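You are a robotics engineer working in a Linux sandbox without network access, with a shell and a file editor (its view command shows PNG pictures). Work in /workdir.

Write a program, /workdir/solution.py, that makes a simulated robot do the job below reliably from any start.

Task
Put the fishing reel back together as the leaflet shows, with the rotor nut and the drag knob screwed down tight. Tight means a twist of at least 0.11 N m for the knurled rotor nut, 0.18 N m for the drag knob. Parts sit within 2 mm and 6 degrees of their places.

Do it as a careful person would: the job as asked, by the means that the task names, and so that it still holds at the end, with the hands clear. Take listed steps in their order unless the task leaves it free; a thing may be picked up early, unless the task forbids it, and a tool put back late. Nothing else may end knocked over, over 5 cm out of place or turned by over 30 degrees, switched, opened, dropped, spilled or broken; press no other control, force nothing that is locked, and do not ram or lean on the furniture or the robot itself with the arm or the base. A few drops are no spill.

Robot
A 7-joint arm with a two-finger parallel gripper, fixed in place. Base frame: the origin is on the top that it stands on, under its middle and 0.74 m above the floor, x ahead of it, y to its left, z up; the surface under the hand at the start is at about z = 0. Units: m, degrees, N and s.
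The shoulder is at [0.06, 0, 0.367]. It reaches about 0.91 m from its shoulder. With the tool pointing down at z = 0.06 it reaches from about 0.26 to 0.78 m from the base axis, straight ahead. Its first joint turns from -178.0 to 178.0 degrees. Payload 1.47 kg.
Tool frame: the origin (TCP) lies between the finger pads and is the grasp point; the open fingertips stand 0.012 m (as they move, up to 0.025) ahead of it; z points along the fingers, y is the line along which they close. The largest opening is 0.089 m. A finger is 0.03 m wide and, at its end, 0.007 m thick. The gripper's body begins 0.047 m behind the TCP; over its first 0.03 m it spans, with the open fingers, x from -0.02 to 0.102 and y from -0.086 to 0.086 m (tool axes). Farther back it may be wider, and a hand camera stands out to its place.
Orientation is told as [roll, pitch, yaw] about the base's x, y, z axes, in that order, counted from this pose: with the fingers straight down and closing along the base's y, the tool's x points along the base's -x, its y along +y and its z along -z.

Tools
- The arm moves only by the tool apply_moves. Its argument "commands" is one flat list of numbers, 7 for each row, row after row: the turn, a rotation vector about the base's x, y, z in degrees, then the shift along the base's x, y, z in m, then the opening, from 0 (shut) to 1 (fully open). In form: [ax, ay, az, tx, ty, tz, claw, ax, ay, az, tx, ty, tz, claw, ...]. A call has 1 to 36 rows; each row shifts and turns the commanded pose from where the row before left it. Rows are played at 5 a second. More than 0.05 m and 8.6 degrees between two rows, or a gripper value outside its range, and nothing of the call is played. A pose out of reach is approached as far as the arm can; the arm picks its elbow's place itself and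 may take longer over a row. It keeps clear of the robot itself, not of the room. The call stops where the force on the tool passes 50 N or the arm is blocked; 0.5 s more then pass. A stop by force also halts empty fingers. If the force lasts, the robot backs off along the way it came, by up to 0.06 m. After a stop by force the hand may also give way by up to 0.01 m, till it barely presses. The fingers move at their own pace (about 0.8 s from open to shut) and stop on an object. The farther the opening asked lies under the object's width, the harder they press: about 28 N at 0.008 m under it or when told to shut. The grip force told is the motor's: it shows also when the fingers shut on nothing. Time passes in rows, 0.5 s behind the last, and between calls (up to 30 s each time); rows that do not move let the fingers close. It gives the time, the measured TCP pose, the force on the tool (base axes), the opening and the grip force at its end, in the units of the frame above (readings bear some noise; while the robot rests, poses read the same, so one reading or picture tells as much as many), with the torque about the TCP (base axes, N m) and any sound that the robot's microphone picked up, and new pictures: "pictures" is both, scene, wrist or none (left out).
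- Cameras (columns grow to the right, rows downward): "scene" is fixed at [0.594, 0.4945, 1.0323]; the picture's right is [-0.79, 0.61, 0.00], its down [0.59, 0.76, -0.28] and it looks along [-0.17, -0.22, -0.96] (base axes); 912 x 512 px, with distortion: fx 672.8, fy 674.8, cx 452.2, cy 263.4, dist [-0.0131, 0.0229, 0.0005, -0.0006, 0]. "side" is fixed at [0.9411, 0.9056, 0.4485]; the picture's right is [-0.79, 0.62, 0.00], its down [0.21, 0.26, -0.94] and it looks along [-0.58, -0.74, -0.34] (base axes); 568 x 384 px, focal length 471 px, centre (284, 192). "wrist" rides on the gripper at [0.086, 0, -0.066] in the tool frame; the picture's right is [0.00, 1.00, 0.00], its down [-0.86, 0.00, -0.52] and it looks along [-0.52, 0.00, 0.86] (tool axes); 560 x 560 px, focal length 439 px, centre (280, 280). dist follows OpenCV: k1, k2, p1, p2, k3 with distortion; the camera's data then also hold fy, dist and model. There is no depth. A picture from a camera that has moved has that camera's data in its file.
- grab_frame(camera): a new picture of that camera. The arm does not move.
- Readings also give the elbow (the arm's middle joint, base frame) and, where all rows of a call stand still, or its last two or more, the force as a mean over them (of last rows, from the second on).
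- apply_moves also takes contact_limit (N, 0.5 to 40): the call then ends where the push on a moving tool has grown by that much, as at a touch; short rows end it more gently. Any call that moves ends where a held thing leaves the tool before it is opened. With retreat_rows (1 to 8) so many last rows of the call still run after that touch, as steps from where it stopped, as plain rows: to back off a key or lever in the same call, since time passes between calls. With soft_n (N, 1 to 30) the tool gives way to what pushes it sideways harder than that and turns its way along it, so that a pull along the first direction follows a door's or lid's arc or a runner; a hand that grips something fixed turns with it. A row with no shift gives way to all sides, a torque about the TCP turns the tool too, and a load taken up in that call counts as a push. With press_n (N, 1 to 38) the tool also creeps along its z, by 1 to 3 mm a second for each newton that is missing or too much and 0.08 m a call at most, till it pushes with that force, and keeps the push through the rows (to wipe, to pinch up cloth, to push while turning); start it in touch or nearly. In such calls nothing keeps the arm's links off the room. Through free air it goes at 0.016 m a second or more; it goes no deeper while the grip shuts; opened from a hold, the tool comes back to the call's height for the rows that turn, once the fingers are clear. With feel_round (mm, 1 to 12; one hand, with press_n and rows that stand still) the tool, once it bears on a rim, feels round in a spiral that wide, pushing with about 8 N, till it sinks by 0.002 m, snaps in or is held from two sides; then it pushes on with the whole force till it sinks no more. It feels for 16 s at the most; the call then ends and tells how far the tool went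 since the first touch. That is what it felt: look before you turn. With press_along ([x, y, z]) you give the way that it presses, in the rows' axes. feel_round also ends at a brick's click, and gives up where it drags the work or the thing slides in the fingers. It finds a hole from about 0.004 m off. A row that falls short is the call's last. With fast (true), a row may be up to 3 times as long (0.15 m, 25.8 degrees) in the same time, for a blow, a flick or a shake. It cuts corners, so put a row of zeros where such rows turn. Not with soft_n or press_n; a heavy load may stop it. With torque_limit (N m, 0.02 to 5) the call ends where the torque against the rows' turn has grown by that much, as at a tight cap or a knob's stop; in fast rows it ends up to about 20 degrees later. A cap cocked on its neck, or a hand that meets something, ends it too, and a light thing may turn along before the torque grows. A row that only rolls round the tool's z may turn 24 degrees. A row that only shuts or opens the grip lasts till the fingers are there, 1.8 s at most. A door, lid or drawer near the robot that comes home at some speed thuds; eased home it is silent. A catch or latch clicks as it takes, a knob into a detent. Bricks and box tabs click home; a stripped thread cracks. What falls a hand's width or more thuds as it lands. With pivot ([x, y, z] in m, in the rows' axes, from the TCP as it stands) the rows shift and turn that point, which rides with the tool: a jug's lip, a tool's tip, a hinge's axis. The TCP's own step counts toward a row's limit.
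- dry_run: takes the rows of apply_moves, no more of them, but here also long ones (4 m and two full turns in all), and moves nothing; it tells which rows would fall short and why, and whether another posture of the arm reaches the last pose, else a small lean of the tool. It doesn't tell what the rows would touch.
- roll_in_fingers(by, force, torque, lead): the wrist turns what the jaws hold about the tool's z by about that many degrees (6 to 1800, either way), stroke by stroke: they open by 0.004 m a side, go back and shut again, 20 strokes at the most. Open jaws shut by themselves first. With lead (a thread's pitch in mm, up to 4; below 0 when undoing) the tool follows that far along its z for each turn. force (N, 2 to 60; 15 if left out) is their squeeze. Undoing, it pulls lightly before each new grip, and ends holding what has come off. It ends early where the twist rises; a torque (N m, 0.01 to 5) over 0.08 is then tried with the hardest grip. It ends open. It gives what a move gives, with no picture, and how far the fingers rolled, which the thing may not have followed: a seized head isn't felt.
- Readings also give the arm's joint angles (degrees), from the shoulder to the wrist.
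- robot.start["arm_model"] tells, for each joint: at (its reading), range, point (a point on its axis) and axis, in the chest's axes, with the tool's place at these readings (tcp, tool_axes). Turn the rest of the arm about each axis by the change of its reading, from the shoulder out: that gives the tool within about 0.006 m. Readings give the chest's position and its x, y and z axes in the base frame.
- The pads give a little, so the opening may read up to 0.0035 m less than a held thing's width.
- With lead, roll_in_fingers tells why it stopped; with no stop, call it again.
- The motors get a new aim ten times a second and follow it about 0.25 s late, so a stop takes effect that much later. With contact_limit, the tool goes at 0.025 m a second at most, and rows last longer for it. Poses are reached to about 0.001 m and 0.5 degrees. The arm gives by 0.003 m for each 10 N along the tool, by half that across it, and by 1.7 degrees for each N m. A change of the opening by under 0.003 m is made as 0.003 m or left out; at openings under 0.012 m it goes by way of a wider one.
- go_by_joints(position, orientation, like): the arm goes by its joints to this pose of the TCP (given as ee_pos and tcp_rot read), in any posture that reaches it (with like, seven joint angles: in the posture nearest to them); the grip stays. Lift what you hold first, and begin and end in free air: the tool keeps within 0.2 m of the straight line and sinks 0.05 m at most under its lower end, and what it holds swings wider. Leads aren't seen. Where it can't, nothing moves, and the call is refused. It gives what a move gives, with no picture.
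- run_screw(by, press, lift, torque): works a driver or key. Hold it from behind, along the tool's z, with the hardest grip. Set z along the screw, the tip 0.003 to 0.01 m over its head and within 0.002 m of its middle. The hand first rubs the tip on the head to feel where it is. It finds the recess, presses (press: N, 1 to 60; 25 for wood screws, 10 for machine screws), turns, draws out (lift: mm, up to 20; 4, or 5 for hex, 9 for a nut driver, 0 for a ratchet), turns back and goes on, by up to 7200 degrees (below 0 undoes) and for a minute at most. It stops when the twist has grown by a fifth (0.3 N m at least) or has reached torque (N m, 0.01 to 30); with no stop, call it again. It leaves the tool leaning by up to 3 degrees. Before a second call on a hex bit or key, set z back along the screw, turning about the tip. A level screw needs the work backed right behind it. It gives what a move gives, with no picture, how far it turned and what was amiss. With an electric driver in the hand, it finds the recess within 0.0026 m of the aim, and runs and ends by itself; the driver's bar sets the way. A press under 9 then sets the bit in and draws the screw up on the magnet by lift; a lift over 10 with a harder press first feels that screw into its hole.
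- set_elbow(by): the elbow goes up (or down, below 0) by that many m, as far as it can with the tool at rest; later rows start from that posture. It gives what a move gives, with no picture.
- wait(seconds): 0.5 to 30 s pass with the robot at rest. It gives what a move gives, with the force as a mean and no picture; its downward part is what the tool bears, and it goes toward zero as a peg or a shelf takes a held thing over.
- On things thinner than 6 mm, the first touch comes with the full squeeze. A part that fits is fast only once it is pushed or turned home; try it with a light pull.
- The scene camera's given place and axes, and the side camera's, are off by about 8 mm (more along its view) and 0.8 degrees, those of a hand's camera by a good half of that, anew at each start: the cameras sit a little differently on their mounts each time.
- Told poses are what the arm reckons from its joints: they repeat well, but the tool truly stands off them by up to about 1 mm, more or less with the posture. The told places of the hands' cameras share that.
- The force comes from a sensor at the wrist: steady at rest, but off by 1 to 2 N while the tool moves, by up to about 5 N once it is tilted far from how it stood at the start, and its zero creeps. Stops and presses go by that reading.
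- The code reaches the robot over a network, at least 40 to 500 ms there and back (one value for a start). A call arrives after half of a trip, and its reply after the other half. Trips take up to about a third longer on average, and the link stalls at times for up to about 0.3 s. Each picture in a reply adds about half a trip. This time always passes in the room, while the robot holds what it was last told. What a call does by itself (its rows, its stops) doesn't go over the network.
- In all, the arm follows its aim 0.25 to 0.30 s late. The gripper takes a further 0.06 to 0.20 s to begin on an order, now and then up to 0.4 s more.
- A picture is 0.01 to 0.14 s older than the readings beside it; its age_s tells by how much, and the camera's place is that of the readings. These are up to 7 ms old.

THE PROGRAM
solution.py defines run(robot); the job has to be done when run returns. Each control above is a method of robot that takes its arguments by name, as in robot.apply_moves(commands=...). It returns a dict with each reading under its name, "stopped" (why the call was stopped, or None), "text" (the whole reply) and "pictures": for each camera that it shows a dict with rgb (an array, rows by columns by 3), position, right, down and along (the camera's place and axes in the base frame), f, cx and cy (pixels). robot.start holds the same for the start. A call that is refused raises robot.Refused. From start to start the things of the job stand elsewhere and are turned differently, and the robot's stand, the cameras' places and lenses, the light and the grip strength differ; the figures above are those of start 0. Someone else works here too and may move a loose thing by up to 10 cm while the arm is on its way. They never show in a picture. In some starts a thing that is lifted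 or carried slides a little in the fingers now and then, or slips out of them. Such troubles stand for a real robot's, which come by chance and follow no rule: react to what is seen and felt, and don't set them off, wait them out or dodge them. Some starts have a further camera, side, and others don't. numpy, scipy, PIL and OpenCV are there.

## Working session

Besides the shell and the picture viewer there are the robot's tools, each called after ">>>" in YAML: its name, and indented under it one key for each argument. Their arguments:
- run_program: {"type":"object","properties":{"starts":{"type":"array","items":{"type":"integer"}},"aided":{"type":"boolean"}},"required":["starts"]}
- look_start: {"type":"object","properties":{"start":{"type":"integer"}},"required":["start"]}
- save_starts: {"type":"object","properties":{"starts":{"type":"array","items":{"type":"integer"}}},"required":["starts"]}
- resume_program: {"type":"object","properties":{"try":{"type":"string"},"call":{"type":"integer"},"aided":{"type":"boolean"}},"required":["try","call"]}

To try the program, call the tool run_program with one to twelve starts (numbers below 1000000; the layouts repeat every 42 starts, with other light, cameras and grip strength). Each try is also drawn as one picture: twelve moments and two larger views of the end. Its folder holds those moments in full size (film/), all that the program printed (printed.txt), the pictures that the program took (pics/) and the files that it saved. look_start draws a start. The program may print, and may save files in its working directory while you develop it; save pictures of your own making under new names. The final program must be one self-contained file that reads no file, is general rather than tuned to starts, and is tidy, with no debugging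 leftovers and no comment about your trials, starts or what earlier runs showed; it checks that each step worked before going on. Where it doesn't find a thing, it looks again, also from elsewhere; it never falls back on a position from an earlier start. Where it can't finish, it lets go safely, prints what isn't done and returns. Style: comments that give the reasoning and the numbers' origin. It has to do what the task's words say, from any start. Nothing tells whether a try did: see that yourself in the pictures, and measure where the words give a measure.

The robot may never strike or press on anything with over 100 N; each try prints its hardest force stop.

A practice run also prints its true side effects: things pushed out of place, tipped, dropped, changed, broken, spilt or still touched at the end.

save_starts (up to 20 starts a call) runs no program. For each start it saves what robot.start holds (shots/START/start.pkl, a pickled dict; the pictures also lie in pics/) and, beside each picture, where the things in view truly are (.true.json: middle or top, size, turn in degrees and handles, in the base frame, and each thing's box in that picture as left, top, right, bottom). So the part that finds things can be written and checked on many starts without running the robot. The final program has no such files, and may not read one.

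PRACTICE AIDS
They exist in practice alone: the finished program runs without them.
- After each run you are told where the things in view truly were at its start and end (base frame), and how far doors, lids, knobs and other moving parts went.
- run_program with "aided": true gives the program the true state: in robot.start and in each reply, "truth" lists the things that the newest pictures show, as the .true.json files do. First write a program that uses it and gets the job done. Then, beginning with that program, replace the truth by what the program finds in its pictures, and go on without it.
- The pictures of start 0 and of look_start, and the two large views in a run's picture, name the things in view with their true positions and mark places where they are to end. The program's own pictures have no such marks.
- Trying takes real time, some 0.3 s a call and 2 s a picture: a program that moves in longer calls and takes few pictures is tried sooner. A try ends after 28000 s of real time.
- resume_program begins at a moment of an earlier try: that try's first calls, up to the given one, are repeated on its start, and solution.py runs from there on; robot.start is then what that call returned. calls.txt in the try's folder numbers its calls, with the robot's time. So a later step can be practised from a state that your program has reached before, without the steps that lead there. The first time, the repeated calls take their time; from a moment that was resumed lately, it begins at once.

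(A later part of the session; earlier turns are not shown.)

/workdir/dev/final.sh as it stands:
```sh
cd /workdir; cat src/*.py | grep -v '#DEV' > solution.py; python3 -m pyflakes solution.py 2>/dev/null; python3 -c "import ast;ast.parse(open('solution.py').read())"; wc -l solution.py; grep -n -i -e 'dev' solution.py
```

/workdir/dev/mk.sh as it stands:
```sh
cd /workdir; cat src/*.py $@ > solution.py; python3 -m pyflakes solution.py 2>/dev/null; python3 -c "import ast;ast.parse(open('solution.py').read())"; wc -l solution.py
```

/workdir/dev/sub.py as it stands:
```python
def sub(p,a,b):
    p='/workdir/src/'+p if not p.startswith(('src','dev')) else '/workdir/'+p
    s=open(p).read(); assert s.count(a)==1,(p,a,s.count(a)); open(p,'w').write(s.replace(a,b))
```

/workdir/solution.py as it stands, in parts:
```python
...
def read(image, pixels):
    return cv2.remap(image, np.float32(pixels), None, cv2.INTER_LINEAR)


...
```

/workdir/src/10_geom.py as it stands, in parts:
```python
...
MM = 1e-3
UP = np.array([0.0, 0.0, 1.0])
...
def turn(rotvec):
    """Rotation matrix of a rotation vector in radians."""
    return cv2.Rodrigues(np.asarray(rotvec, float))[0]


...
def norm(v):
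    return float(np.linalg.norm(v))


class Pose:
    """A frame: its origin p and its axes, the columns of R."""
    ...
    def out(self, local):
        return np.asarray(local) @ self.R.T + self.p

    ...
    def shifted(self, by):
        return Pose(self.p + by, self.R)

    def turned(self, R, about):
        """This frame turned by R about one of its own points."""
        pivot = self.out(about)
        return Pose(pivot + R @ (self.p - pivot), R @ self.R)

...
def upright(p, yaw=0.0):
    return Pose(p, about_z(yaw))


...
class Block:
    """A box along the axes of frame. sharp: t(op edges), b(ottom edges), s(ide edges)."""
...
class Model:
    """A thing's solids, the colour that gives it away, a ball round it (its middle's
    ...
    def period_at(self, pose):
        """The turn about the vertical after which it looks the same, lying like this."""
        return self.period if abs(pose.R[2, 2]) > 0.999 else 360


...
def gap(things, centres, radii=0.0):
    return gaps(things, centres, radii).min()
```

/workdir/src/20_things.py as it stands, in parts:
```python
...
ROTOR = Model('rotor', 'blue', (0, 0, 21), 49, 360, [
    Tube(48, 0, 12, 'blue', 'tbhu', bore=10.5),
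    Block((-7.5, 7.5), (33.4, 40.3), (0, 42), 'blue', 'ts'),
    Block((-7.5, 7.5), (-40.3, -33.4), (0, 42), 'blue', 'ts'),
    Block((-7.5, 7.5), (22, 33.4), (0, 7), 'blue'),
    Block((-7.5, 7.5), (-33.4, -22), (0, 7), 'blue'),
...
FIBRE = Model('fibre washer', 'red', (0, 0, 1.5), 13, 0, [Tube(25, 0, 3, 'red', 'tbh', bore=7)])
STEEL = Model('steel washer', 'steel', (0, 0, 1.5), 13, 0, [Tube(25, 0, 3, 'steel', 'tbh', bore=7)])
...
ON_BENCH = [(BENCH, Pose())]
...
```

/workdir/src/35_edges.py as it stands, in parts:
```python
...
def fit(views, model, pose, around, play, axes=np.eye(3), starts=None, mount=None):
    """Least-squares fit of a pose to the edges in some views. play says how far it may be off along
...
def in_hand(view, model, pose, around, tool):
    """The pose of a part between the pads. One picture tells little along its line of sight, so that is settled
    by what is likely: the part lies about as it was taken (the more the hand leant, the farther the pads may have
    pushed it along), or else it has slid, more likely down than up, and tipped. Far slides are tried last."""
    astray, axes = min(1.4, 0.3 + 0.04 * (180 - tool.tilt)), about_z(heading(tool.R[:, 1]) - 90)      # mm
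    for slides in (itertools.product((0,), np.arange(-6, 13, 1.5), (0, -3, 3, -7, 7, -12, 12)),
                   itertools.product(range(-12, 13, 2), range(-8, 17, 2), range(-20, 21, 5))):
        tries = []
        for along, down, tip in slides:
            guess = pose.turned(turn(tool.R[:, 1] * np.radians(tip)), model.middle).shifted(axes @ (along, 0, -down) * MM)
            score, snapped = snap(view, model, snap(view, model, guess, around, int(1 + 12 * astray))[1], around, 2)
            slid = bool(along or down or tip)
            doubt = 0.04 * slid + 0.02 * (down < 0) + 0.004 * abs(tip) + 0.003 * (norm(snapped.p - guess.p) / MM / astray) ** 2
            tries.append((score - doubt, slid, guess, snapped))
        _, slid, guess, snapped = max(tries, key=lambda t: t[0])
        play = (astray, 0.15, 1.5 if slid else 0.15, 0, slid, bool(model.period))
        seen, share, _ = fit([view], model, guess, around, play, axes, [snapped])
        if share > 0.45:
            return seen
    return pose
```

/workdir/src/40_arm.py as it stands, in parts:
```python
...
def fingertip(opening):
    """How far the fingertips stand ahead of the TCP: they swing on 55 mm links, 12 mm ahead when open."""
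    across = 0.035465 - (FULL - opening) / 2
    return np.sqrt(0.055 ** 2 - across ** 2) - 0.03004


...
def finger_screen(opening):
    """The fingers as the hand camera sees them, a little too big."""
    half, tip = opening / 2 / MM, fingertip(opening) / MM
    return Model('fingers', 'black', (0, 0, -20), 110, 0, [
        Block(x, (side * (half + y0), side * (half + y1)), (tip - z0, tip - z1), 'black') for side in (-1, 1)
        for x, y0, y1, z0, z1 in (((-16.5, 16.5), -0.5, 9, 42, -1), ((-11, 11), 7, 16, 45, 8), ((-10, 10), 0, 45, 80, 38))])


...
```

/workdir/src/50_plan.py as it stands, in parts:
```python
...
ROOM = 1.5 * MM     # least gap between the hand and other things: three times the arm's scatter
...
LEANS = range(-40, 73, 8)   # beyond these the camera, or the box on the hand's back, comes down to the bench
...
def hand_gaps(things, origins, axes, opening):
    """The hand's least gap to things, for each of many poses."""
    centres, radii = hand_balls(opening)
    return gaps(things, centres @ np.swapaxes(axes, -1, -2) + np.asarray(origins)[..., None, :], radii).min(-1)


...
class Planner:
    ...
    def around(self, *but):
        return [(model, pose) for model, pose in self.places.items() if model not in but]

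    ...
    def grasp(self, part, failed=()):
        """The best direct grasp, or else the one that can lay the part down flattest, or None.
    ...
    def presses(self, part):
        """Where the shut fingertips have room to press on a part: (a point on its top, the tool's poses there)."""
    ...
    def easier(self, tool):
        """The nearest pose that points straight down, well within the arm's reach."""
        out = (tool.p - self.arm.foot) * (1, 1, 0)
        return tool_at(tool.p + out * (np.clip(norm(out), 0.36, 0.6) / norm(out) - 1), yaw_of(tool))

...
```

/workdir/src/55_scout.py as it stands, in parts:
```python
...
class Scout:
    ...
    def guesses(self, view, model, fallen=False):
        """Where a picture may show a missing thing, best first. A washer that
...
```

```bash
cd /workdir && cat src/50_plan.py
```

```text
# ------------------------------------------------------------------ planning

HOVER = 0.11        # this far back from a grasp, the thing is in the middle of the picture, 0.2 m from the lens
ROOM = 1.5 * MM     # least gap between the hand and other things: three times the arm's scatter
POISED = 6 * MM     # the fingertips stop this far over a part before they feel for it
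LEANS = range(-40, 73, 8)   # beyond these the camera, or the box on the hand's back, comes down to the bench
FLIP = turn([np.pi, 0, 0])


def hand_gaps(things, origins, axes, opening):
    """The hand's least gap to things, for each of many poses."""
    centres, radii = hand_balls(opening)
    return gaps(things, centres @ np.swapaxes(axes, -1, -2) + np.asarray(origins)[..., None, :], radii).min(-1)


def tried(tool, failed):
    """Whether a tool pose is much like one of those that have failed."""
    return any(norm(tool.p - other.p) < 0.02 and norm(rotvec_of(tool.R @ other.R.T)) < 0.4 for other in failed)


class Grasp:
    """A planned hold on a part at pose. way leads back out from it. With feel, the fingertips
    go down until they touch what the part lies on. A direct grasp can take it on to the shaft."""

    def __init__(self, part, pose, grip, tool, feel):
        self.part, self.pose, self.grip, self.tool, self.feel = part, pose, grip, tool, feel
        self.held = tool.inverse() @ pose
        self.opening, self.way, self.direct = FULL, UP, True

    def follow(self, seen):
        """Move with the part to where a closer look has shown it."""
        spin = about_z(wrap(seen.yaw - self.pose.yaw) if self.grip.yaws else 0.0)
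        self.tool = Pose(seen.p + spin @ (self.tool.p - self.pose.p), spin @ self.tool.R)
        self.pose, self.held, self.way = seen, self.tool.inverse() @ seen, spin @ self.way


class Planner:
    """Chooses grasps and ways among the things whose poses are in places."""

    def __init__(self, arm, places):
        self.arm, self.places = arm, places

    def around(self, *but):
        return [(model, pose) for model, pose in self.places.items() if model not in but]

    def obstacles(self, *but):
        return self.around(*but) + ON_BENCH + [(WALL, self.places[LEAFLET]), (BACK, self.places[REEL])]

    def passable(self, tool, opening, things, way=np.zeros(3), room=ROOM, spare=4):
        """Whether the arm reaches a pose and can go on by way from there, keeping room from things."""
        steps = np.linspace(0, 1, int(norm(way) / 0.008) + 2)[:, None] * way
        if hand_gaps(things, tool.p + steps, tool.R, opening).min() < room:
            return False
        postures = (self.arm.posture(tool.shifted(step), spare) for step in steps[[0, -1]])
        return all(joints is not None and gap(things, *self.arm.link_balls(joints)) > room for joints in postures)

    def shapes(self, part, pose):
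        """The ways to take a part between the pads: (cost, pose, grip, tool's origin, tool's axes, feel).
        Leaning lengthens the reach; holding the part off the pads' middle gets them past a
        neighbour, or their corner off the bench."""
        for rank, grip in enumerate(GRIPS[part]):
            tip, point = fingertip(grip.width), pose.out(UP * grip.level)
            holds = [(abs(lean) + abs(offset) + 3 * (grip.bites[0] - bite) / MM, lean, offset, bite, False)
                     for lean in LEANS for offset in (0, 5, -5, 8, -8, 11, -11) for bite in grip.bites
                     if abs(offset) + bite / MM * abs(np.sin(np.radians(lean))) < 12.5]
            if grip.level < 2 * MM and pose.tilt < 8:
                # A washer on a flat top needs all the depth there is; no corner may stand more than 0.7 mm lower.
                holds += [(30 + abs(lean) + abs(offset), lean, offset, -0.7 * MM - abs(lean) * 0.08 * MM, True)
                          for lean, offset in [(0, offset) for offset in (0, 5, -5, 8, -8, 11, -11)] + [(8, -11), (-8, 11)]]
            for yaw in grip.yaws or range(0, 360, 15):
                closing = pose.R @ about_z(yaw)[:, 1]
                roll = np.degrees(np.arcsin(np.clip(closing[2], -1, 1)))
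                if abs(roll) > 35:
                    continue
                level = about_z(heading(closing) - 90) @ turn([np.radians(roll), 0, 0])
                axes = {lean: level @ about_y(lean) @ DOWN for lean in LEANS}
                extra = 25 * rank + 1.5 * abs(roll) + abs(wrap(heading(closing) - 90 - self.arm.easy_yaw(point))) / 30
                for cost, lean, offset, bite, feel in holds:
                    yield cost + extra, pose, grip, point - axes[lean] @ (offset * MM, 0, tip - bite), axes[lean], feel

    def grasps(self, part):
        """The grasps at which the hand has room, open and shut: (cost, grasp), cheapest first."""
        pose, things = self.places[part], self.around(part)
        poses = [pose, pose.turned(pose.R @ FLIP @ pose.R.T, part.middle)] if part in TWO_SIDED else [pose]
        shapes = [shape for lying in poses if lying.tilt < 125 or part not in TWO_SIDED
                  for shape in self.shapes(part, lying) if self.arm.in_reach(shape[3], shape[4])]
        shapes.sort(key=lambda shape: shape[0])
        middle, queue, order = pose.out(part.middle), [], itertools.count()
        for first in range(0, len(shapes), 300):
            for grip in GRIPS[part]:
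                batch = [shape for shape in shapes[first:first + 300] if shape[2] is grip]
                if not batch:
                    continue
                costs, lyings, _, origins, axes, feels = map(np.array, zip(*batch))
                sights = origins + axes @ (LENS - HOVER * UP) - middle
                far = np.linalg.norm(sights, axis=1)
                costs = costs + 15 * (first_hit(things, middle, sights / far[:, None])[0] < far)
                shut = hand_gaps(things + ON_BENCH, origins, axes, grip.width)
                for slack, extra in ((grip.slack, 0), (2.5 * MM, 6)):
                    opening = min(FULL, grip.width + 2 * slack)
                    room = hand_gaps(things, origins, axes, opening)
                    fits = np.minimum.reduce([room, shut, hand_gaps([(part, pose)] + ON_BENCH, origins, axes, opening)]) >= ROOM
                    for i in np.flatnonzero(fits):
                        grasp = Grasp(part, lyings[i], grip, Pose(origins[i], axes[i]), feels[i])
                        grasp.opening = opening
                        heapq.heappush(queue, (costs[i] + extra + 4 * max(0.0, 4 - room[i] / MM), next(order), grasp))
            while queue and (first + 300 >= len(shapes) or queue[0][0] <= shapes[first + 300][0]):
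                yield heapq.heappop(queue)[::2]

    def find_way(self, grasp):
        """Whether hand and part can get out, along the fingers or else straight up; sets the grasp's way."""
        things, corners = self.obstacles(grasp.part), grasp.pose.out(grasp.part.corners)
        touching = min(0.0, gap(things, corners)) - MM
        for way in (-grasp.tool.R[:, 2], UP):
            if (gap(things, corners + np.arange(0, HOVER, 0.005)[:, None, None] * way) > touching
                    and self.passable(grasp.tool, grasp.opening, self.obstacles(), HOVER * way, MM)):
                grasp.way = way
                return True
        return False

    def grasp(self, part, failed=()):
        """The best direct grasp, or else the one that can lay the part down flattest, or None.
        Grasps much like the tool poses in failed are passed over."""
        fits, others = {}, []
        for cost, grasp in self.grasps(part):
            if tried(grasp.tool, failed):
                continue
            held = grasp.held
            kind = (grasp.grip, *(held.p / MM).round(), *held.R[:, 0 if part is ROTOR else 2].round(2))
            if kind not in fits and part is not REST:
                fits[kind] = self.release(part, grasp.grip, held), self.laid_down(part, grasp.grip, held)[:1]
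            direct, laid = fits.get(kind, (True, []))
            if direct and self.find_way(grasp):
                return grasp
            others += [(cost / 4 + more, grasp) for more, pose in laid if not direct and pose.tilt < max(20, grasp.pose.tilt - 45)]
        for _, grasp in sorted(others, key=lambda other: other[0]):
            if self.find_way(grasp):
                grasp.direct = False
                return grasp
        return None

    def release(self, part, grip, held, room=ROOM):
        """The pose, on the shaft, at which to let go of a part that lies in the hand as held: on its
        landing, or as near to it as the fingers can follow. None if they can't get it on the shaft."""
        seat, reel, things = SEATS[part], self.places[REEL], self.obstacles(part)
        opening, best = min(FULL, grip.width + 2 * LET_GO), (np.inf, None)
        goals = [upright(reel.p + UP * seat.engaged, reel.yaw + yaw) for yaw in range(0, 360, 360 if part is ROTOR else 15)]
        tools = [goal @ held.inverse() for goal in goals]
        if tools[0].tilt < 120:
            return None
        rooms = hand_gaps(things, [tool.p for tool in tools], np.array([tool.R for tool in tools]), opening)
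        depths = np.arange(0, seat.engaged - seat.landing + 1e-6, 0.5 * MM)
        for i in sorted(np.flatnonzero(rooms >= room), key=lambda i: abs(self.arm.twist(tools[i]))):
            free = np.minimum.accumulate(hand_gaps(things, tools[i].p - depths[:, None] * UP, tools[i].R, opening)) >= room
            depth = depths[free][-1]
            cost = (depths[-1] - depth) / MM + abs(self.arm.twist(tools[i])) / 40
            rise = UP * (TIP + 0.035 - seat.engaged + depth)
            if cost < best[0] and self.passable(tools[i].raised(-depth), opening, things, rise, room):
                best = (cost, goals[i].raised(-depth))
            if best[0] <= abs(self.arm.twist(tools[i])) / 40:
                break
        return best[1]

    @staticmethod
    def laid_down(part, grip, held):
        """The ways to lay a held part on the bench so that it falls upright or stays as it is, the fingers leaving
        it 8 mm over the bench at most: (cost, its pose over the origin for a tool with yaw 0), the flattest first."""
        options = []
        for lean in LEANS:
            tool = tool_at((0, 0, 0), 0, lean)
            pose = tool @ held
            lowest = pose.out(part.corners)[:, 2].min()
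            centres, radii = hand_balls(grip.width)
            drop = max(0.0, lowest + ROOM - (tool.out(centres)[:, 2] - radii).min())
            settles = pose.tilt < RIGHTING[part] or any(abs(pose.tilt - tilt) < 4.5 for tilt, _ in LYING[part])
            if drop <= 8 * MM and settles:
                options.append((pose.tilt + 2 * drop / MM, pose.shifted(UP * (drop - lowest) - pose.out(part.middle) * (1, 1, 0))))
        return sorted(options, key=lambda option: option[0])

    def lay_down(self, part, grip, held, spots):
        """Tool poses that lay a held part on a free one of spots: near ones first, but well away from
        the bench's front edge, which lies on the reel's side away from the rod stub."""
        things, reel = self.obstacles(part), self.places[REEL]
        spots = [spot for spot in spots if gap(self.around(part), spot[None], 0.06) > 0]
        spots.sort(key=lambda spot: norm(spot - self.arm.aim.p) + 3 * max(0.0, reel.into(spot)[0] + 0.03))
        for (_, laid), spot in itertools.product(self.laid_down(part, grip, held)[:4], spots):
            for twist in (0, 45, -45, 90, -90, 170):
                tool = upright(spot, self.arm.easy_yaw(spot) + twist) @ laid @ held.inverse()
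                if (hand_gaps(self.around(part), tool.p, tool.R, FULL) > 0.012
                        and self.passable(tool, grip.width, things, UP * HOVER, MM)):
                    yield tool
                    break

    def presses(self, part):
        """Where the shut fingertips have room to press on a part: (a point on its top, the tool's poses there)."""
        pose, things = self.places[part], self.obstacles(part)
        middle = pose.out(part.middle)
        # Leaning, they bear with their lower corners.
        tools = [tool_at((0, 0, 0), self.arm.easy_yaw(middle) + twist, lean) @ Pose((np.sign(lean) * 0.015, 0, -fingertip(0)))
                 for lean in sorted(LEANS, key=abs) for twist in sorted(range(-165, 166, 15), key=abs)]
        origins, axes = np.array([tool.p for tool in tools]), np.array([tool.R for tool in tools])
        for eye in middle + np.c_[square_grid(0.8 * part.radius, 7), np.ones(49)]:
            depth = first_hit([(part, pose)], eye, -UP[None])[0][0]
            if np.isfinite(depth):
                top = eye - UP * depth
                room = np.minimum(hand_gaps(things, origins + top, axes, 0.0),
                                  hand_gaps([(part, pose)], origins + top + POISED * UP, axes, 0.0))
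                roomy = [tools[i].shifted(top) for i in np.flatnonzero(room >= ROOM)]
                yield top, [tool for tool in roomy if self.arm.in_reach(tool.p, tool.R)]

    def drags(self, part):
        """The ways to draw a part that can't be grasped into the open, under the shut fingertips:
        (the tool's pose on it, where the tool comes from, the shift, the way out), the most useful first."""
        pose, things, presses = self.places[part], self.obstacles(part), list(self.presses(part))
        middle, corners = pose.out(part.middle), pose.out(part.corners)
        floor, touching = corners[:, 2].min(), min(0.0, gap(things, corners)) - MM

        def awkward(shift):
            there = Pose(middle + shift)
            return 0.7 * norm(self.easier(there).p - there.p) - gap(self.around(part), there.p + np.outer((0, 0.05), UP), 0.06)

        reachable = functools.cache(lambda tool: self.arm.posture(tool) is not None)
        for shift in sorted((far * about_z(by)[0] for by in range(0, 360, 20) for far in (0.06, 0.03)), key=awkward):
            if gap(things, corners + np.linspace(0, 1, 13)[:, None, None] * shift) < touching:
                continue
            # Pressed behind its middle by about its height times the friction, it doesn't tip.
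            presses.sort(key=lambda press: norm((press[0] - middle + 0.4 * (press[0][2] - floor) * shift / norm(shift))[:2]))
            for tool in itertools.islice((tool for _, tools in presses for tool in tools if reachable(tool)), 300):
                ways = (HOVER * UP, -HOVER * tool.R[:, 2], shift) if self.passable(tool, 0.0, things, shift) else ()
                ways_in = [way for way in ways if self.passable(tool.raised(POISED), 0.0, self.obstacles(), way)]
                ways_out = [way for way in ways[:2] if self.passable(tool.shifted(shift), 0.0, things, way)]
                if ways_in and ways_out:
                    yield tool, ways_in[0], shift, ways_out[0]

    def lookouts(self, point, far):
        """Tool poses from which the hand camera sees a point from so far, with nothing between the fingers."""
        things = self.obstacles()
        for lean, twist in itertools.product((20, 0, 40, -20), (0, 60, -60, 120, -120, 170)):
            tool = tool_at((0, 0, 0), self.arm.easy_yaw(point) + twist, lean)
            tool = tool.shifted(point - tool.out(LENS + far * SIGHT))
            sight = (point - tool.out(LENS)) / far
            if (first_hit(things, tool.out(LENS), sight[None])[0][0] > far - 0.012
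                    and all(self.passable(tool, opening, things, room=0.015, spare=10) for opening in (FULL, 0.02))):
                yield tool

    def easier(self, tool):
        """The nearest pose that points straight down, well within the arm's reach."""
        out = (tool.p - self.arm.foot) * (1, 1, 0)
        return tool_at(tool.p + out * (np.clip(norm(out), 0.36, 0.6) / norm(out) - 1), yaw_of(tool))

    def route(self, goal, step, load=None):
        """Poses from the present one to goal over the things on the way, or None. load is (model, its
        pose in the tool's frame) for a thing in the hand, which is kept low for as long as it can be."""
        arm, start = self.arm, self.arm.aim
        openings = [arm.width] if load else np.linspace(arm.width, arm.opening, 3)      # the fingers move on the way
        centres, radii = map(np.concatenate, zip(*map(hand_balls, openings)))
        things = self.obstacles()
        if load:
            things, corners = self.obstacles(load[0]), load[1].out(load[0].corners)
            centres, radii = np.vstack([centres, corners]), np.r_[radii, np.zeros(len(corners))]
        margin = min([0.015] + [gap(things, end.out(centres), radii) - MM for end in (start, goal)])

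        def lowest(tool, floor):
            z = 0.45
            while z > floor:
                spare = gap(things, tool.at_height(z).out(centres), radii) - margin
                if spare < MM:
                    return z
                z -= min(spare, 0.025)
            return floor

        detour = [start, self.easier(start), self.easier(goal), goal]
        best = (-0.02, None)        # the balls that stand for the forearm are bigger than it by about that much
        for corners, floor in itertools.product(([start, goal], detour), (0, 0.2, 0.3)):
            track = [start] + [t for a, b in zip(corners, corners[1:]) for t in arm.line(a, b, 0.6 * step, 7, arc=True)]
            need = np.array([lowest(t, max(floor, min(start.p[2], goal.p[2]) if load else t.p[2])) for t in track])
            need[[0, -1]] = np.maximum(need[[0, -1]], (start.p[2], goal.p[2]))
            need = np.minimum(np.maximum.accumulate(need), np.maximum.accumulate(need[::-1])[::-1])     # no dips
            apart = np.abs(np.subtract.outer(range(len(need)), range(len(need))))
            track = [t.at_height(z) for t, z in zip(track, (need - 0.8 * step * apart).max(1))]         # no steps
            path = arm.line(start, track[0], step) + track[1:] + arm.line(track[-1], goal, step)
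            joints, room = arm.joints, 0.0
            for tool in path:
                joints = arm.solve(tool, joints, 1, 0) if gap(things, tool.out(centres), radii) >= margin - MM else None
                if joints is None or abs(joints[4]) > 100:
                    break
                room = min(room, gap(things, *arm.link_balls(joints)))
            else:
                if room == 0:
                    return path
                best = max(best, (room, path), key=lambda option: option[0])
        return best[1]
```

```bash
cd /workdir && sh dev/final.sh; python3 -m pyflakes --version; cat > dev/lint.py <<'EOF'
import ast, re, collections
src=open('solution.py').read(); tree=ast.parse(src)
# unused locals
for f in ast.walk(tree):
    if isinstance(f,(ast.FunctionDef,)):
        st=collections.Counter(); ld=collections.Counter()
        for n in ast.walk(f):
            if isinstance(n,ast.Name): (st if isinstance(n.ctx,ast.Store) else ld)[n.id]+=1
        for a in f.args.args: st[a.arg]+=1
        for k in st:
            if not ld[k] and k not in('_','self'): print('unused',f.name,k)
words=collections.Counter(re.findall(r'[A-Za-z_][A-Za-z_0-9]*',re.sub(r'#.*','',src)))
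for n in ast.walk(tree):
    if isinstance(n,(ast.FunctionDef,ast.ClassDef)) and words[n.name]<2 and not n.name.startswith('__'): print('unused def',n.name)
for n in tree.body:
    if isinstance(n,ast.Assign):
        for t in ast.walk(n.targets[0]):
            if isinstance(t,ast.Name) and words[t.id]<2: print('unused global',t.id)
attrs_s={n.attr for n in ast.walk(tree) if isinstance(n,ast.Attribute) and isinstance(n.ctx,ast.Store)}
attrs_l={n.attr for n in ast.walk(tree) if isinstance(n,ast.Attribute) and isinstance(n.ctx,ast.Load)}
print('unread attrs',attrs_s-attrs_l)
L=[(i+1,len(l)) for i,l in enumerate(src.split('\n')) if len(l)>120]
print(len(L),'lines over 120; max',max(l for _,l in L) if L else 0)
EOF
python3 dev/lint.py; awk 'length>120{print FILENAME":"FNR": "$0}' src/*.py | grep -v '#DEV'
```

```text
1863 solution.py
unused edges eye
unused edges eye
unused def run
unread attrs set()
21 lines over 120; max 131
src/10_geom.py:213:         return np.array([end + way * self.r for end in (self.a, self.a + self.span) for way in (*np.eye(3), *-np.eye(3))])
src/30_vision.py:132:     fits = [sum(view.tint(name, pixels[None, differ & (sight == name)]).sum() for name in set(sight[differ])) for sight in sights]
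src/30_vision.py:183:         inner, outer = ((turned @ frame).out(at + by * outward) + (shifts @ reel.R.T)[:, None] for by in (-0.007, 0.007))
src/35_edges.py:52:     """Pair the model's edge points (own frame) with the picture's edges within reach pixels; with normals and weights."""
src/35_edges.py:88:                 rows.append(np.c_[outer @ axes, np.cross(points - middle, outer) @ axes, -slope, np.cross(slope, local)])
src/35_edges.py:126:     pose, share, _ = fit(views, model, starts[-1], around, (5, 5, 0.3, 0, 0, 6 * bool(model.period_at(guess))), starts=starts)
src/35_edges.py:147:             guess = pose.turned(turn(tool.R[:, 1] * np.radians(tip)), model.middle).shifted(axes @ (along, 0, -down) * MM)
src/35_edges.py:150:             doubt = 0.04 * slid + 0.02 * (down < 0) + 0.004 * abs(tip) + 0.003 * (norm(snapped.p - guess.p) / MM / astray) ** 2
src/40_arm.py:55:         for x, y0, y1, z0, z1 in (((-16.5, 16.5), -0.5, 9, 42, -1), ((-11, 11), 7, 16, 45, 8), ((-10, 10), 0, 45, 80, 38))])
src/50_plan.py:71:                           for lean, offset in [(0, offset) for offset in (0, 5, -5, 8, -8, 11, -11)] + [(8, -11), (-8, 11)]]
src/50_plan.py:104:                     fits = np.minimum.reduce([room, shut, hand_gaps([(part, pose)] + ON_BENCH, origins, axes, opening)]) >= ROOM
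src/50_plan.py:137:             others += [(cost / 4 + more, grasp) for more, pose in laid if not direct and pose.tilt < max(20, grasp.pose.tilt - 45)]
src/50_plan.py:149:         goals = [upright(reel.p + UP * seat.engaged, reel.yaw + yaw) for yaw in range(0, 360, 360 if part is ROTOR else 15)]
src/50_plan.py:156:             free = np.minimum.accumulate(hand_gaps(things, tools[i].p - depths[:, None] * UP, tools[i].R, opening)) >= room
src/50_plan.py:179:                 options.append((pose.tilt + 2 * drop / MM, pose.shifted(UP * (drop - lowest) - pose.out(part.middle) * (1, 1, 0))))
src/50_plan.py:201:         tools = [tool_at((0, 0, 0), self.arm.easy_yaw(middle) + twist, lean) @ Pose((np.sign(lean) * 0.015, 0, -fingertip(0)))
src/50_plan.py:222:             return 0.7 * norm(self.easier(there).p - there.p) - gap(self.around(part), there.p + np.outer((0, 0.05), UP), 0.06)
src/50_plan.py:229:             presses.sort(key=lambda press: norm((press[0] - middle + 0.4 * (press[0][2] - floor) * shift / norm(shift))[:2]))
src/55_scout.py:162:                 found = [measure(view, model, guess, around, 0.005) for view in views for guess in self.guesses(view, model)]
src/60_job.py:37:             if part in (FIBRE, STEEL) and part in scout.standing and not (grasp and grasp.direct) and not self.rest_drawn:
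src/60_job.py:64:         """Draw a part that the fingers can't get round into the open, pressing lightly on it. Gives whether it could try."""
python3.13: No module named pyflakes
```

```bash
cd /workdir && cat > /tmp/e.py <<'EOF'
exec(open('dev/sub.py').read())
sub('10_geom.py', """        return np.array([end + way * self.r for end in (self.a, self.a + self.span) for way in (*np.eye(3), *-np.eye(3))])
""", """        ways = (*np.eye(3), *-np.eye(3))
        return np.array([end + way * self.r for end in (self.a, self.a + self.span) for way in ways])
""")
sub('30_vision.py', """.sum() for name in set(sight[differ])) for sight in sights]
""", """.sum() for name in set(sight[differ]))
            for sight in sights]
""")
sub('30_vision.py', """ + (shifts @ reel.R.T)[:, None] for by in (-0.007, 0.007))
""", """ + (shifts @ reel.R.T)[:, None]
                        for by in (-0.007, 0.007))
""")
sub('35_edges.py', """within reach pixels; with normals and weights.\"\"\"
""", """within reach pixels.
    Gives the points, the pixels, the edges' normals and the pairs' weights.\"\"\"
""")
sub('35_edges.py', """np.cross(points - middle, outer) @ axes, -slope, np.cross(slope, local)])
""", """np.cross(points - middle, outer) @ axes,
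                                  -slope, np.cross(slope, local)])
""")
sub('35_edges.py', """    pose, share, _ = fit(views, model, starts[-1], around, (5, 5, 0.3, 0, 0, 6 * bool(model.period_at(guess))), starts=starts)
""", """    play = (5, 5, 0.3, 0, 0, 6 * bool(model.period_at(guess)))
    pose, share, _ = fit(views, model, starts[-1], around, play, starts=starts)
""")
sub('35_edges.py', """            guess = pose.turned(turn(tool.R[:, 1] * np.radians(tip)), model.middle).shifted(axes @ (along, 0, -down) * MM)
""", """            tipped = pose.turned(turn(tool.R[:, 1] * np.radians(tip)), model.middle)
            guess = tipped.shifted(axes @ (along, 0, -down) * MM)
""")
sub('35_edges.py', """            slid = bool(along or down or tip)
            doubt = 0.04 * slid + 0.02 * (down < 0) + 0.004 * abs(tip) + 0.003 * (norm(snapped.p - guess.p) / MM / astray) ** 2
""", """            slid, off = bool(along or down or tip), norm(snapped.p - guess.p) / MM / astray
            doubt = 0.04 * slid + 0.02 * (down < 0) + 0.004 * abs(tip) + 0.003 * off ** 2
""")
sub('40_arm.py', """    return Model('fingers', 'black', (0, 0, -20), 110, 0, [
        Block(x, (side * (half + y0), side * (half + y1)), (tip - z0, tip - z1), 'black') for side in (-1, 1)
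        for x, y0, y1, z0, z1 in (((-16.5, 16.5), -0.5, 9, 42, -1), ((-11, 11), 7, 16, 45, 8), ((-10, 10), 0, 45, 80, 38))])
""", """    pad, back, knuckle = (16.5, -0.5, 9, 42, -1), (11, 7, 16, 45, 8), (10, 0, 45, 80, 38)
    return Model('fingers', 'black', (0, 0, -20), 110, 0, [
        Block((-x, x), (side * (half + y0), side * (half + y1)), (tip - z0, tip - z1), 'black')
        for side in (-1, 1) for x, y0, y1, z0, z1 in (pad, back, knuckle)])
""")
sub('50_plan.py', """LEANS = range(-40, 73, 8)   # beyond these the camera, or the box on the hand's back, comes down to the bench
""", """LEANS = range(-40, 73, 8)   # beyond these the camera, or the box on the hand's back, comes down to the bench
OFFSETS = (0, 5, -5, 8, -8, 11, -11)    # places of a part across the 30 mm wide pads, mm
""")
sub('50_plan.py', "for lean in LEANS for offset in (0, 5, -5, 8, -8, 11, -11) for bite", "for lean in LEANS for offset in OFFSETS for bite")
sub('50_plan.py', "[(0, offset) for offset in (0, 5, -5, 8, -8, 11, -11)]", "[(0, offset) for offset in OFFSETS]")
sub('50_plan.py', """                    fits = np.minimum.reduce([room, shut, hand_gaps([(part, pose)] + ON_BENCH, origins, axes, opening)]) >= ROOM
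                    for i in np.flatnonzero(fits):
""", """                    past = hand_gaps([(part, pose)] + ON_BENCH, origins, axes, opening)
                    for i in np.flatnonzero(np.minimum.reduce([room, shut, past]) >= ROOM):
""")
sub('50_plan.py', """ for more, pose in laid if not direct and pose.tilt""", """ for more, pose in laid
                       if not direct and pose.tilt""")
sub('50_plan.py', """        goals = [upright(reel.p + UP * seat.engaged, reel.yaw + yaw) for yaw in range(0, 360, 360 if part is ROTOR else 15)]
""", """        yaws = (0,) if part is ROTOR else range(0, 360, 15)
        goals = [upright(reel.p + UP * seat.engaged, reel.yaw + yaw) for yaw in yaws]
""")
sub('50_plan.py', """            free = np.minimum.accumulate(hand_gaps(things, tools[i].p - depths[:, None] * UP, tools[i].R, opening)) >= room
            depth = depths[free][-1]
""", """            on_the_way = hand_gaps(things, tools[i].p - depths[:, None] * UP, tools[i].R, opening)
            depth = depths[np.minimum.accumulate(on_the_way) >= room][-1]
""")
sub('50_plan.py', """                options.append((pose.tilt + 2 * drop / MM, pose.shifted(UP * (drop - lowest) - pose.out(part.middle) * (1, 1, 0))))
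""", """                laid = pose.shifted(UP * (drop - lowest) - pose.out(part.middle) * (1, 1, 0))
                options.append((pose.tilt + 2 * drop / MM, laid))
""")
sub('50_plan.py', """ + twist, lean) @ Pose((np.sign(lean) * 0.015, 0, -fingertip(0)))
""", """ + twist, lean)
                 @ Pose((np.sign(lean) * 0.015, 0, -fingertip(0)))
""")
sub('50_plan.py', """            return 0.7 * norm(self.easier(there).p - there.p) - gap(self.around(part), there.p + np.outer((0, 0.05), UP), 0.06)
""", """            room = gap(self.around(part), there.p + np.outer((0, 0.05), UP), 0.06)
            return 0.7 * norm(self.easier(there).p - there.p) - room
""")
sub('50_plan.py', """            presses.sort(key=lambda press: norm((press[0] - middle + 0.4 * (press[0][2] - floor) * shift / norm(shift))[:2]))
""", """            behind = -0.4 * shift / norm(shift)
            presses.sort(key=lambda press: norm((press[0] - middle - behind * (press[0][2] - floor))[:2]))
""")
sub('55_scout.py', """ around, 0.005) for view in views for guess in self.guesses(view, model)]
""", """ around, 0.005)
                         for view in views for guess in self.guesses(view, model)]
""")
sub('60_job.py', """            if part in (FIBRE, STEEL) and part in scout.standing and not (grasp and grasp.direct) and not self.rest_drawn:
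""", """            on_rest = part in (FIBRE, STEEL) and part in scout.standing
            if on_rest and not (grasp and grasp.direct) and not self.rest_drawn:
""")
sub('60_job.py', """pressing lightly on it. Gives whether it could try.\"\"\"""", """pressing lightly on it.
        Gives whether there was a way to try that.\"\"\"""")
EOF
python3 /tmp/e.py && sh dev/final.sh && python3 dev/lint.py && sh dev/mk.sh dev/hooks.py
```

```text
1881 solution.py
```

```bash
cd /workdir && python3 dev/lint.py; sh dev/mk.sh dev/hooks.py
```

```text
unused edges eye
unused edges eye
unused def run
unread attrs set()
0 lines over 120; max 0
1945 solution.py
```

>>> run_program:
  starts: [196,197,198,199,200,201,202,203,204,207,208,209]

```text
start 196: the program ran to its end; ended at 653 s after 297 calls; force stops 0; side effects: none; picture: runs/040_start196/film.png
truly, at the start (base frame, m): reel rotor middle [0.625, 0.03, 0.021], turned 96.0 degrees; click gear middle [0.747, -0.076, 0.004], turned -172.0 degrees; reel spool middle [0.319, -0.003, 0.023], turned 110.0 degrees; fiber drag washer middle [0.782, -0.151, 0.02], turned 142.0 degrees; steel drag washer middle [0.823, -0.183, 0.02], turned 142.0 degrees; knurled rotor nut middle [0.294, -0.076, 0.006], turned -91.0 degrees; drag knob middle [0.278, 0.149, 0.011], turned -120.0 degrees; leaflet middle [0.393, -0.321, 0.133], turned 180.0 degrees
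truly, at the end (base frame, m): reel rotor middle [0.495, -0.04, 0.113], turned 165.0 degrees; click gear middle [0.493, -0.048, 0.12], turned -15.0 degrees; reel spool middle [0.493, -0.048, 0.124], turned -82.0 degrees; fiber drag washer middle [0.493, -0.048, 0.136], turned -96.0 degrees; steel drag washer middle [0.493, -0.048, 0.139], turned -92.0 degrees; knurled rotor nut middle [0.493, -0.048, 0.11], turned -66.0 degrees; drag knob middle [0.493, -0.048, 0.152], turned 44.0 degrees; leaflet middle [0.393, -0.321, 0.133], turned 180.0 degrees; washer rest middle [0.802, -0.167, 0.009], turned 142.0 degrees

start 197: the program ran to its end; ended at 629 s after 279 calls; force stops 0; side effects: none; picture: runs/040_start197/film.png
truly, at the start (base frame, m): reel rotor middle [0.491, 0.308, 0.021], turned -162.0 degrees; click gear middle [0.381, 0.449, 0.004], turned 20.0 degrees; reel spool middle [0.257, 0.099, 0.023], turned 174.0 degrees; fiber drag washer middle [0.593, 0.426, 0.02], turned -123.0 degrees; steel drag washer middle [0.622, 0.469, 0.02], turned -123.0 degrees; knurled rotor nut middle [0.336, 0.335, 0.006], turned 101.0 degrees; drag knob middle [0.277, 0.311, 0.011], turned 161.0 degrees; leaflet middle [0.579, 0.044, 0.133], turned -149.0 degrees
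truly, at the end (base frame, m): reel rotor middle [0.375, 0.204, 0.113], turned -138.0 degrees; click gear middle [0.381, 0.197, 0.12], turned 148.0 degrees; reel spool middle [0.381, 0.197, 0.124], turned -1.0 degrees; fiber drag washer middle [0.381, 0.198, 0.136], turned 74.0 degrees; steel drag washer middle [0.381, 0.197, 0.139], turned 71.0 degrees; knurled rotor nut middle [0.381, 0.198, 0.11], turned 85.0 degrees; drag knob middle [0.381, 0.198, 0.152], turned -32.0 degrees; leaflet middle [0.579, 0.044, 0.133], turned -149.0 degrees; washer rest middle [0.607, 0.448, 0.009], turned -123.0 degrees

start 198: the program ran to its end; ended at 603 s after 288 calls; force stops 0; side effects: none; picture: runs/040_start198/film.png
truly, at the start (base frame, m): reel rotor middle [0.013, 0.702, 0.021], turned 66.0 degrees; click gear middle [0.114, 0.45, 0.004], turned 84.0 degrees; reel spool middle [0.014, 0.388, 0.023], turned -151.0 degrees; fiber drag washer middle [0.264, 0.316, 0.02], turned 133.0 degrees; steel drag washer middle [0.299, 0.278, 0.02], turned 133.0 degrees; knurled rotor nut middle [0.245, 0.497, 0.006], turned 112.0 degrees; drag knob middle [0.221, 0.729, 0.011], turned 102.0 degrees; washer rest middle [0.282, 0.297, 0.009], turned 133.0 degrees; leaflet middle [-0.177, 0.503, 0.133], turned 98.0 degrees
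truly, at the end (base frame, m): reel rotor middle [0.116, 0.547, 0.113], turned 97.0 degrees; click gear middle [0.108, 0.546, 0.12], turned -72.0 degrees; reel spool middle [0.108, 0.545, 0.124], turned 7.0 degrees; fiber drag washer middle [0.108, 0.546, 0.136], turned -43.0 degrees; steel drag washer middle [0.108, 0.546, 0.139], turned -23.0 degrees; knurled rotor nut middle [0.108, 0.546, 0.11], turned 118.0 degrees; drag knob middle [0.108, 0.546, 0.152], turned -48.0 degrees; leaflet middle [-0.177, 0.503, 0.133], turned 98.0 degrees; washer rest middle [0.282, 0.297, 0.009], turned 133.0 degrees

start 199: the program ran to its end; ended at 913 s after 351 calls; force stops 0; side effects: none; picture: runs/040_start199/film.png
truly, at the start (base frame, m): reel rotor middle [0.502, 0.105, 0.021], turned 48.0 degrees; click gear middle [0.349, 0.201, 0.004], turned 77.0 degrees; reel spool middle [0.643, 0.426, 0.023], turned 110.0 degrees; fiber drag washer middle [0.326, 0.13, 0.02], turned 68.0 degrees; steel drag washer middle [0.306, 0.082, 0.02], turned 68.0 degrees; knurled rotor nut middle [0.603, 0.333, 0.006], turned -107.0 degrees; drag knob middle [0.556, 0.199, 0.011], turned 165.0 degrees
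truly, at the end (base frame, m): reel rotor middle [0.445, 0.269, 0.113], turned 50.0 degrees; click gear middle [0.438, 0.274, 0.12], turned 99.0 degrees; reel spool middle [0.438, 0.274, 0.124], turned -88.0 degrees; fiber drag washer middle [0.438, 0.274, 0.136], turned -108.0 degrees; steel drag washer middle [0.438, 0.274, 0.139], turned -98.0 degrees; knurled rotor nut middle [0.438, 0.274, 0.11], turned -111.0 degrees; drag knob middle [0.438, 0.274, 0.152], turned 28.0 degrees; washer rest middle [0.316, 0.106, 0.009], turned 68.0 degrees; leaflet middle [0.298, 0.538, 0.133], turned 65.0 degrees
Trying again: the fingers missed the rotor.
Trying again: stopped in row 8: the held thing left the tool; the commanded pose is now the measured one.
Trying again: stopped in row 6: the held thing left the tool; the commanded pose is now the measured one.

start 200: the program ran to its end; ended at 959 s after 389 calls; force stops 0; side effects: none; picture: runs/040_start200/film.png
truly, at the start (base frame, m): reel rotor middle [0.633, -0.286, 0.021], turned -16.0 degrees; click gear middle [0.578, -0.099, 0.004], turned 8.0 degrees; reel spool middle [0.173, -0.264, 0.023], turned 131.0 degrees; fiber drag washer middle [0.666, -0.129, 0.02], turned -173.0 degrees; steel drag washer middle [0.718, -0.123, 0.02], turned -173.0 degrees; knurled rotor nut middle [0.564, -0.224, 0.006], turned 105.0 degrees; drag knob middle [0.416, -0.063, 0.011], turned -12.0 degrees; leaflet middle [0.383, -0.487, 0.133], turned 171.0 degrees; oil can middle [-0.066, -0.444, 0.093], turned -100.0 degrees
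truly, at the end (base frame, m): reel rotor middle [0.467, -0.171, 0.113], turned 169.0 degrees; click gear middle [0.465, -0.179, 0.12], turned 157.0 degrees; reel spool middle [0.465, -0.179, 0.124], turned -20.0 degrees; fiber drag washer middle [0.465, -0.179, 0.136], turned 26.0 degrees; steel drag washer middle [0.465, -0.18, 0.139], turned 13.0 degrees; knurled rotor nut middle [0.466, -0.18, 0.11], turned 133.0 degrees; drag knob middle [0.466, -0.18, 0.152], turned 173.0 degrees; washer rest middle [0.692, -0.126, 0.009], turned -173.0 degrees; leaflet middle [0.383, -0.487, 0.133], turned 171.0 degrees
Trying again: the fingers missed the rotor nut.
Trying again: stopped in row 8: the held thing left the tool; the commanded pose is now the measured one.
Trying again: stopped in row 7: the held thing left the tool; the commanded pose is now the measured one.

start 201: the program ran to its end; ended at 814 s after 334 calls; force stops 0; side effects: none; picture: runs/040_start201/film.png
truly, at the start (base frame, m): reel rotor middle [0.309, 0.598, 0.021], turned 41.0 degrees; click gear middle [0.182, 0.253, 0.004], turned -77.0 degrees; reel spool middle [0.149, 0.635, 0.023], turned 48.0 degrees; fiber drag washer middle [0.249, 0.299, 0.02], turned 91.0 degrees; steel drag washer middle [0.25, 0.247, 0.02], turned 91.0 degrees; knurled rotor nut middle [0.232, 0.368, 0.006], turned -87.0 degrees; drag knob middle [0.092, 0.773, 0.011], turned -165.0 degrees; washer rest middle [0.25, 0.273, 0.009], turned 91.0 degrees
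truly, at the end (base frame, m): reel rotor middle [0.187, 0.503, 0.113], turned 94.0 degrees; click gear middle [0.179, 0.502, 0.12], turned 82.0 degrees; reel spool middle [0.178, 0.502, 0.124], turned -152.0 degrees; fiber drag washer middle [0.179, 0.502, 0.136], turned -59.0 degrees; steel drag washer middle [0.179, 0.502, 0.139], turned -56.0 degrees; knurled rotor nut middle [0.178, 0.502, 0.11], turned -69.0 degrees; drag knob middle [0.178, 0.502, 0.152], turned -11.0 degrees; washer rest middle [0.25, 0.273, 0.009], turned 91.0 degrees; leaflet middle [-0.143, 0.544, 0.133], turned 92.0 degrees
Trying again: stopped in row 7: the held thing left the tool; the commanded pose is now the measured one.

start 202: the program ran to its end; ended at 124 s after 36 calls; force stops 0; side effects: none; picture: runs/040_start202/film.png
truly, at the start (base frame, m): reel rotor middle [0.308, 0.443, 0.021], turned -163.0 degrees; click gear middle [0.522, 0.256, 0.004], turned 82.0 degrees; reel spool middle [0.125, 0.284, 0.023], turned 87.0 degrees; fiber drag washer middle [0.567, 0.451, 0.02], turned -167.0 degrees; steel drag washer middle [0.617, 0.463, 0.02], turned -167.0 degrees; knurled rotor nut middle [0.165, 0.206, 0.006], turned 54.0 degrees; drag knob middle [0.377, 0.114, 0.011], turned -51.0 degrees
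truly, at the end (base frame, m): reel rotor middle [0.344, 0.279, 0.113], turned -136.0 degrees; click gear middle [0.522, 0.256, 0.004], turned 82.0 degrees; reel spool middle [0.125, 0.284, 0.023], turned 87.0 degrees; fiber drag washer middle [0.567, 0.451, 0.02], turned -167.0 degrees; steel drag washer middle [0.617, 0.463, 0.02], turned -167.0 degrees; knurled rotor nut middle [0.165, 0.206, 0.006], turned 55.0 degrees; drag knob middle [0.377, 0.114, 0.011], turned -51.0 degrees; leaflet middle [0.473, -0.05, 0.133], turned -128.0 degrees
Trying again: the rotor nut cannot be brought to the shaft as it is held.
Stopped: there is no room to put the rotor nut down. Not done: rotor nut, click gear, spool, fibre washer, steel washer, drag knob.

start 203: the program ran to its end; ended at 750 s after 332 calls; force stops 0; side effects: none; picture: runs/040_start203/film.png
truly, at the start (base frame, m): reel rotor middle [0.508, -0.416, 0.021], turned 128.0 degrees; click gear middle [0.146, -0.166, 0.004], turned -165.0 degrees; reel spool middle [0.292, -0.447, 0.023], turned 140.0 degrees; fiber drag washer middle [0.263, -0.292, 0.02], turned -55.0 degrees; steel drag washer middle [0.234, -0.249, 0.02], turned -55.0 degrees; knurled rotor nut middle [0.219, -0.361, 0.006], turned 133.0 degrees; drag knob middle [0.612, -0.428, 0.011], turned 64.0 degrees; washer rest middle [0.249, -0.27, 0.009], turned -55.0 degrees
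truly, at the end (base frame, m): reel rotor middle [0.387, -0.349, 0.113], turned -32.0 degrees; click gear middle [0.391, -0.342, 0.12], turned 8.0 degrees; reel spool middle [0.391, -0.342, 0.124], turned -52.0 degrees; fiber drag washer middle [0.391, -0.342, 0.136], turned 40.0 degrees; steel drag washer middle [0.391, -0.342, 0.139], turned 48.0 degrees; knurled rotor nut middle [0.391, -0.342, 0.11], turned 149.0 degrees; drag knob middle [0.391, -0.342, 0.152], turned -118.0 degrees; washer rest middle [0.249, -0.27, 0.009], turned -55.0 degrees; leaflet middle [0.527, -0.022, 0.133], turned -30.0 degrees
Trying again: the fingers missed the rotor.
Trying again: stopped in row 6: the held thing left the tool; the commanded pose is now the measured one.
Trying again: stopped in row 6: the held thing left the tool; the commanded pose is now the measured one.

start 204: the program ran to its end; ended at 617 s after 300 calls; force stops 0; side effects: none; picture: runs/040_start204/film.png
truly, at the start (base frame, m): reel rotor middle [0.783, 0.053, 0.021], turned 52.0 degrees; click gear middle [0.593, 0.117, 0.004], turned 126.0 degrees; reel spool middle [0.663, -0.183, 0.023], turned -145.0 degrees; fiber drag washer middle [0.761, -0.126, 0.02], turned 146.0 degrees; steel drag washer middle [0.804, -0.155, 0.02], turned 146.0 degrees; knurled rotor nut middle [0.278, -0.088, 0.006], turned -43.0 degrees; drag knob middle [0.295, 0.137, 0.011], turned -46.0 degrees
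truly, at the end (base frame, m): reel rotor middle [0.495, -0.052, 0.113], turned 173.0 degrees; click gear middle [0.493, -0.061, 0.12], turned -94.0 degrees; reel spool middle [0.493, -0.061, 0.124], turned 31.0 degrees; fiber drag washer middle [0.494, -0.061, 0.136], turned -88.0 degrees; steel drag washer middle [0.494, -0.061, 0.139], turned -99.0 degrees; knurled rotor nut middle [0.494, -0.061, 0.11], turned -29.0 degrees; drag knob middle [0.494, -0.061, 0.152], turned 114.0 degrees; leaflet middle [0.393, -0.366, 0.133], turned 168.0 degrees; washer rest middle [0.782, -0.141, 0.009], turned 146.0 degrees
Trying again: the fingers missed the spool.

start 207: the program ran to its end; ended at 699 s after 337 calls; force stops 0; side effects: none; picture: runs/040_start207/film.png
truly, at the start (base frame, m): reel rotor middle [0.577, -0.282, 0.021], turned -176.0 degrees; click gear middle [0.419, -0.329, 0.004], turned 71.0 degrees; reel spool middle [0.706, -0.156, 0.023], turned -157.0 degrees; fiber drag washer middle [0.224, -0.242, 0.02], turned -21.0 degrees; steel drag washer middle [0.175, -0.224, 0.02], turned -21.0 degrees; knurled rotor nut middle [0.476, -0.354, 0.006], turned -35.0 degrees; drag knob middle [0.701, -0.269, 0.011], turned -106.0 degrees; leaflet middle [0.579, 0.179, 0.133], turned 1.0 degrees
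truly, at the end (base frame, m): reel rotor middle [0.502, -0.173, 0.113], turned 1.0 degrees; click gear middle [0.501, -0.165, 0.12], turned -97.0 degrees; reel spool middle [0.501, -0.165, 0.124], turned 41.0 degrees; fiber drag washer middle [0.5, -0.165, 0.136], turned -141.0 degrees; steel drag washer middle [0.501, -0.164, 0.139], turned -148.0 degrees; knurled rotor nut middle [0.501, -0.165, 0.11], turned 26.0 degrees; drag knob middle [0.501, -0.165, 0.152], turned 38.0 degrees; leaflet middle [0.579, 0.179, 0.133], turned 1.0 degrees; washer rest middle [0.2, -0.233, 0.009], turned -21.0 degrees
Trying again: stopped in row 13: the held thing left the tool; the commanded pose is now the measured one.
Trying again: stopped in row 9: the held thing left the tool; the commanded pose is now the measured one.
Trying again: stopped in row 6: the held thing left the tool; the commanded pose is now the measured one.

start 208: the program ran to its end; ended at 759 s after 354 calls; force stops 0; side effects: none; picture: runs/040_start208/film.png
truly, at the start (base frame, m): reel rotor middle [0.45, 0.439, 0.021], turned -21.0 degrees; click gear middle [0.565, 0.173, 0.004], turned 141.0 degrees; reel spool middle [0.287, 0.405, 0.023], turned 37.0 degrees; fiber drag washer middle [0.608, 0.461, 0.02], turned -128.0 degrees; steel drag washer middle [0.64, 0.502, 0.02], turned -128.0 degrees; knurled rotor nut middle [0.259, 0.086, 0.006], turned 89.0 degrees; drag knob middle [0.275, 0.183, 0.011], turned -143.0 degrees; leaflet middle [0.685, 0.091, 0.133], turned -136.0 degrees
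truly, at the end (base frame, m): reel rotor middle [0.362, 0.269, 0.113], turned -137.0 degrees; click gear middle [0.368, 0.263, 0.12], turned -43.0 degrees; reel spool middle [0.368, 0.263, 0.124], turned -177.0 degrees; fiber drag washer middle [0.368, 0.264, 0.136], turned -80.0 degrees; steel drag washer middle [0.368, 0.263, 0.139], turned 84.0 degrees; knurled rotor nut middle [0.368, 0.263, 0.11], turned 113.0 degrees; drag knob middle [0.368, 0.263, 0.152], turned 87.0 degrees; leaflet middle [0.685, 0.091, 0.133], turned -136.0 degrees; washer rest middle [0.624, 0.482, 0.009], turned -128.0 degrees
Trying again: stopped in row 6: the held thing left the tool; the commanded pose is now the measured one.
Trying again: stopped in row 6: the held thing left the tool; the commanded pose is now the measured one.
Trying again: stopped in row 5: the held thing left the tool; the commanded pose is now the measured one.
Trying again: the fingers missed the spool.
Trying again: the fingers met something on the way down.

start 209: the program ran to its end; ended at 623 s after 285 calls; force stops 0; side effects: none; picture: runs/040_start209/film.png
truly, at the start (base frame, m): reel rotor middle [0.277, 0.101, 0.021], turned -100.0 degrees; click gear middle [0.486, -0.172, 0.004], turned -50.0 degrees; reel spool middle [0.848, 0.107, 0.023], turned -51.0 degrees; fiber drag washer middle [0.29, -0.099, 0.02], turned 28.0 degrees; steel drag washer middle [0.244, -0.123, 0.02], turned 28.0 degrees; knurled rotor nut middle [0.613, 0.065, 0.006], turned -127.0 degrees; drag knob middle [0.704, 0.044, 0.011], turned 104.0 degrees; washer rest middle [0.267, -0.111, 0.009], turned 28.0 degrees
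truly, at the end (base frame, m): reel rotor middle [0.488, -0.023, 0.113], turned 13.0 degrees; click gear middle [0.486, -0.014, 0.12], turned 123.0 degrees; reel spool middle [0.486, -0.014, 0.124], turned 91.0 degrees; fiber drag washer middle [0.486, -0.014, 0.136], turned -130.0 degrees; steel drag washer middle [0.486, -0.014, 0.139], turned -139.0 degrees; knurled rotor nut middle [0.485, -0.014, 0.11], turned -129.0 degrees; drag knob middle [0.485, -0.014, 0.152], turned -61.0 degrees; washer rest middle [0.267, -0.111, 0.009], turned 28.0 degrees; leaflet middle [0.515, 0.325, 0.133], turned 11.0 degrees
```

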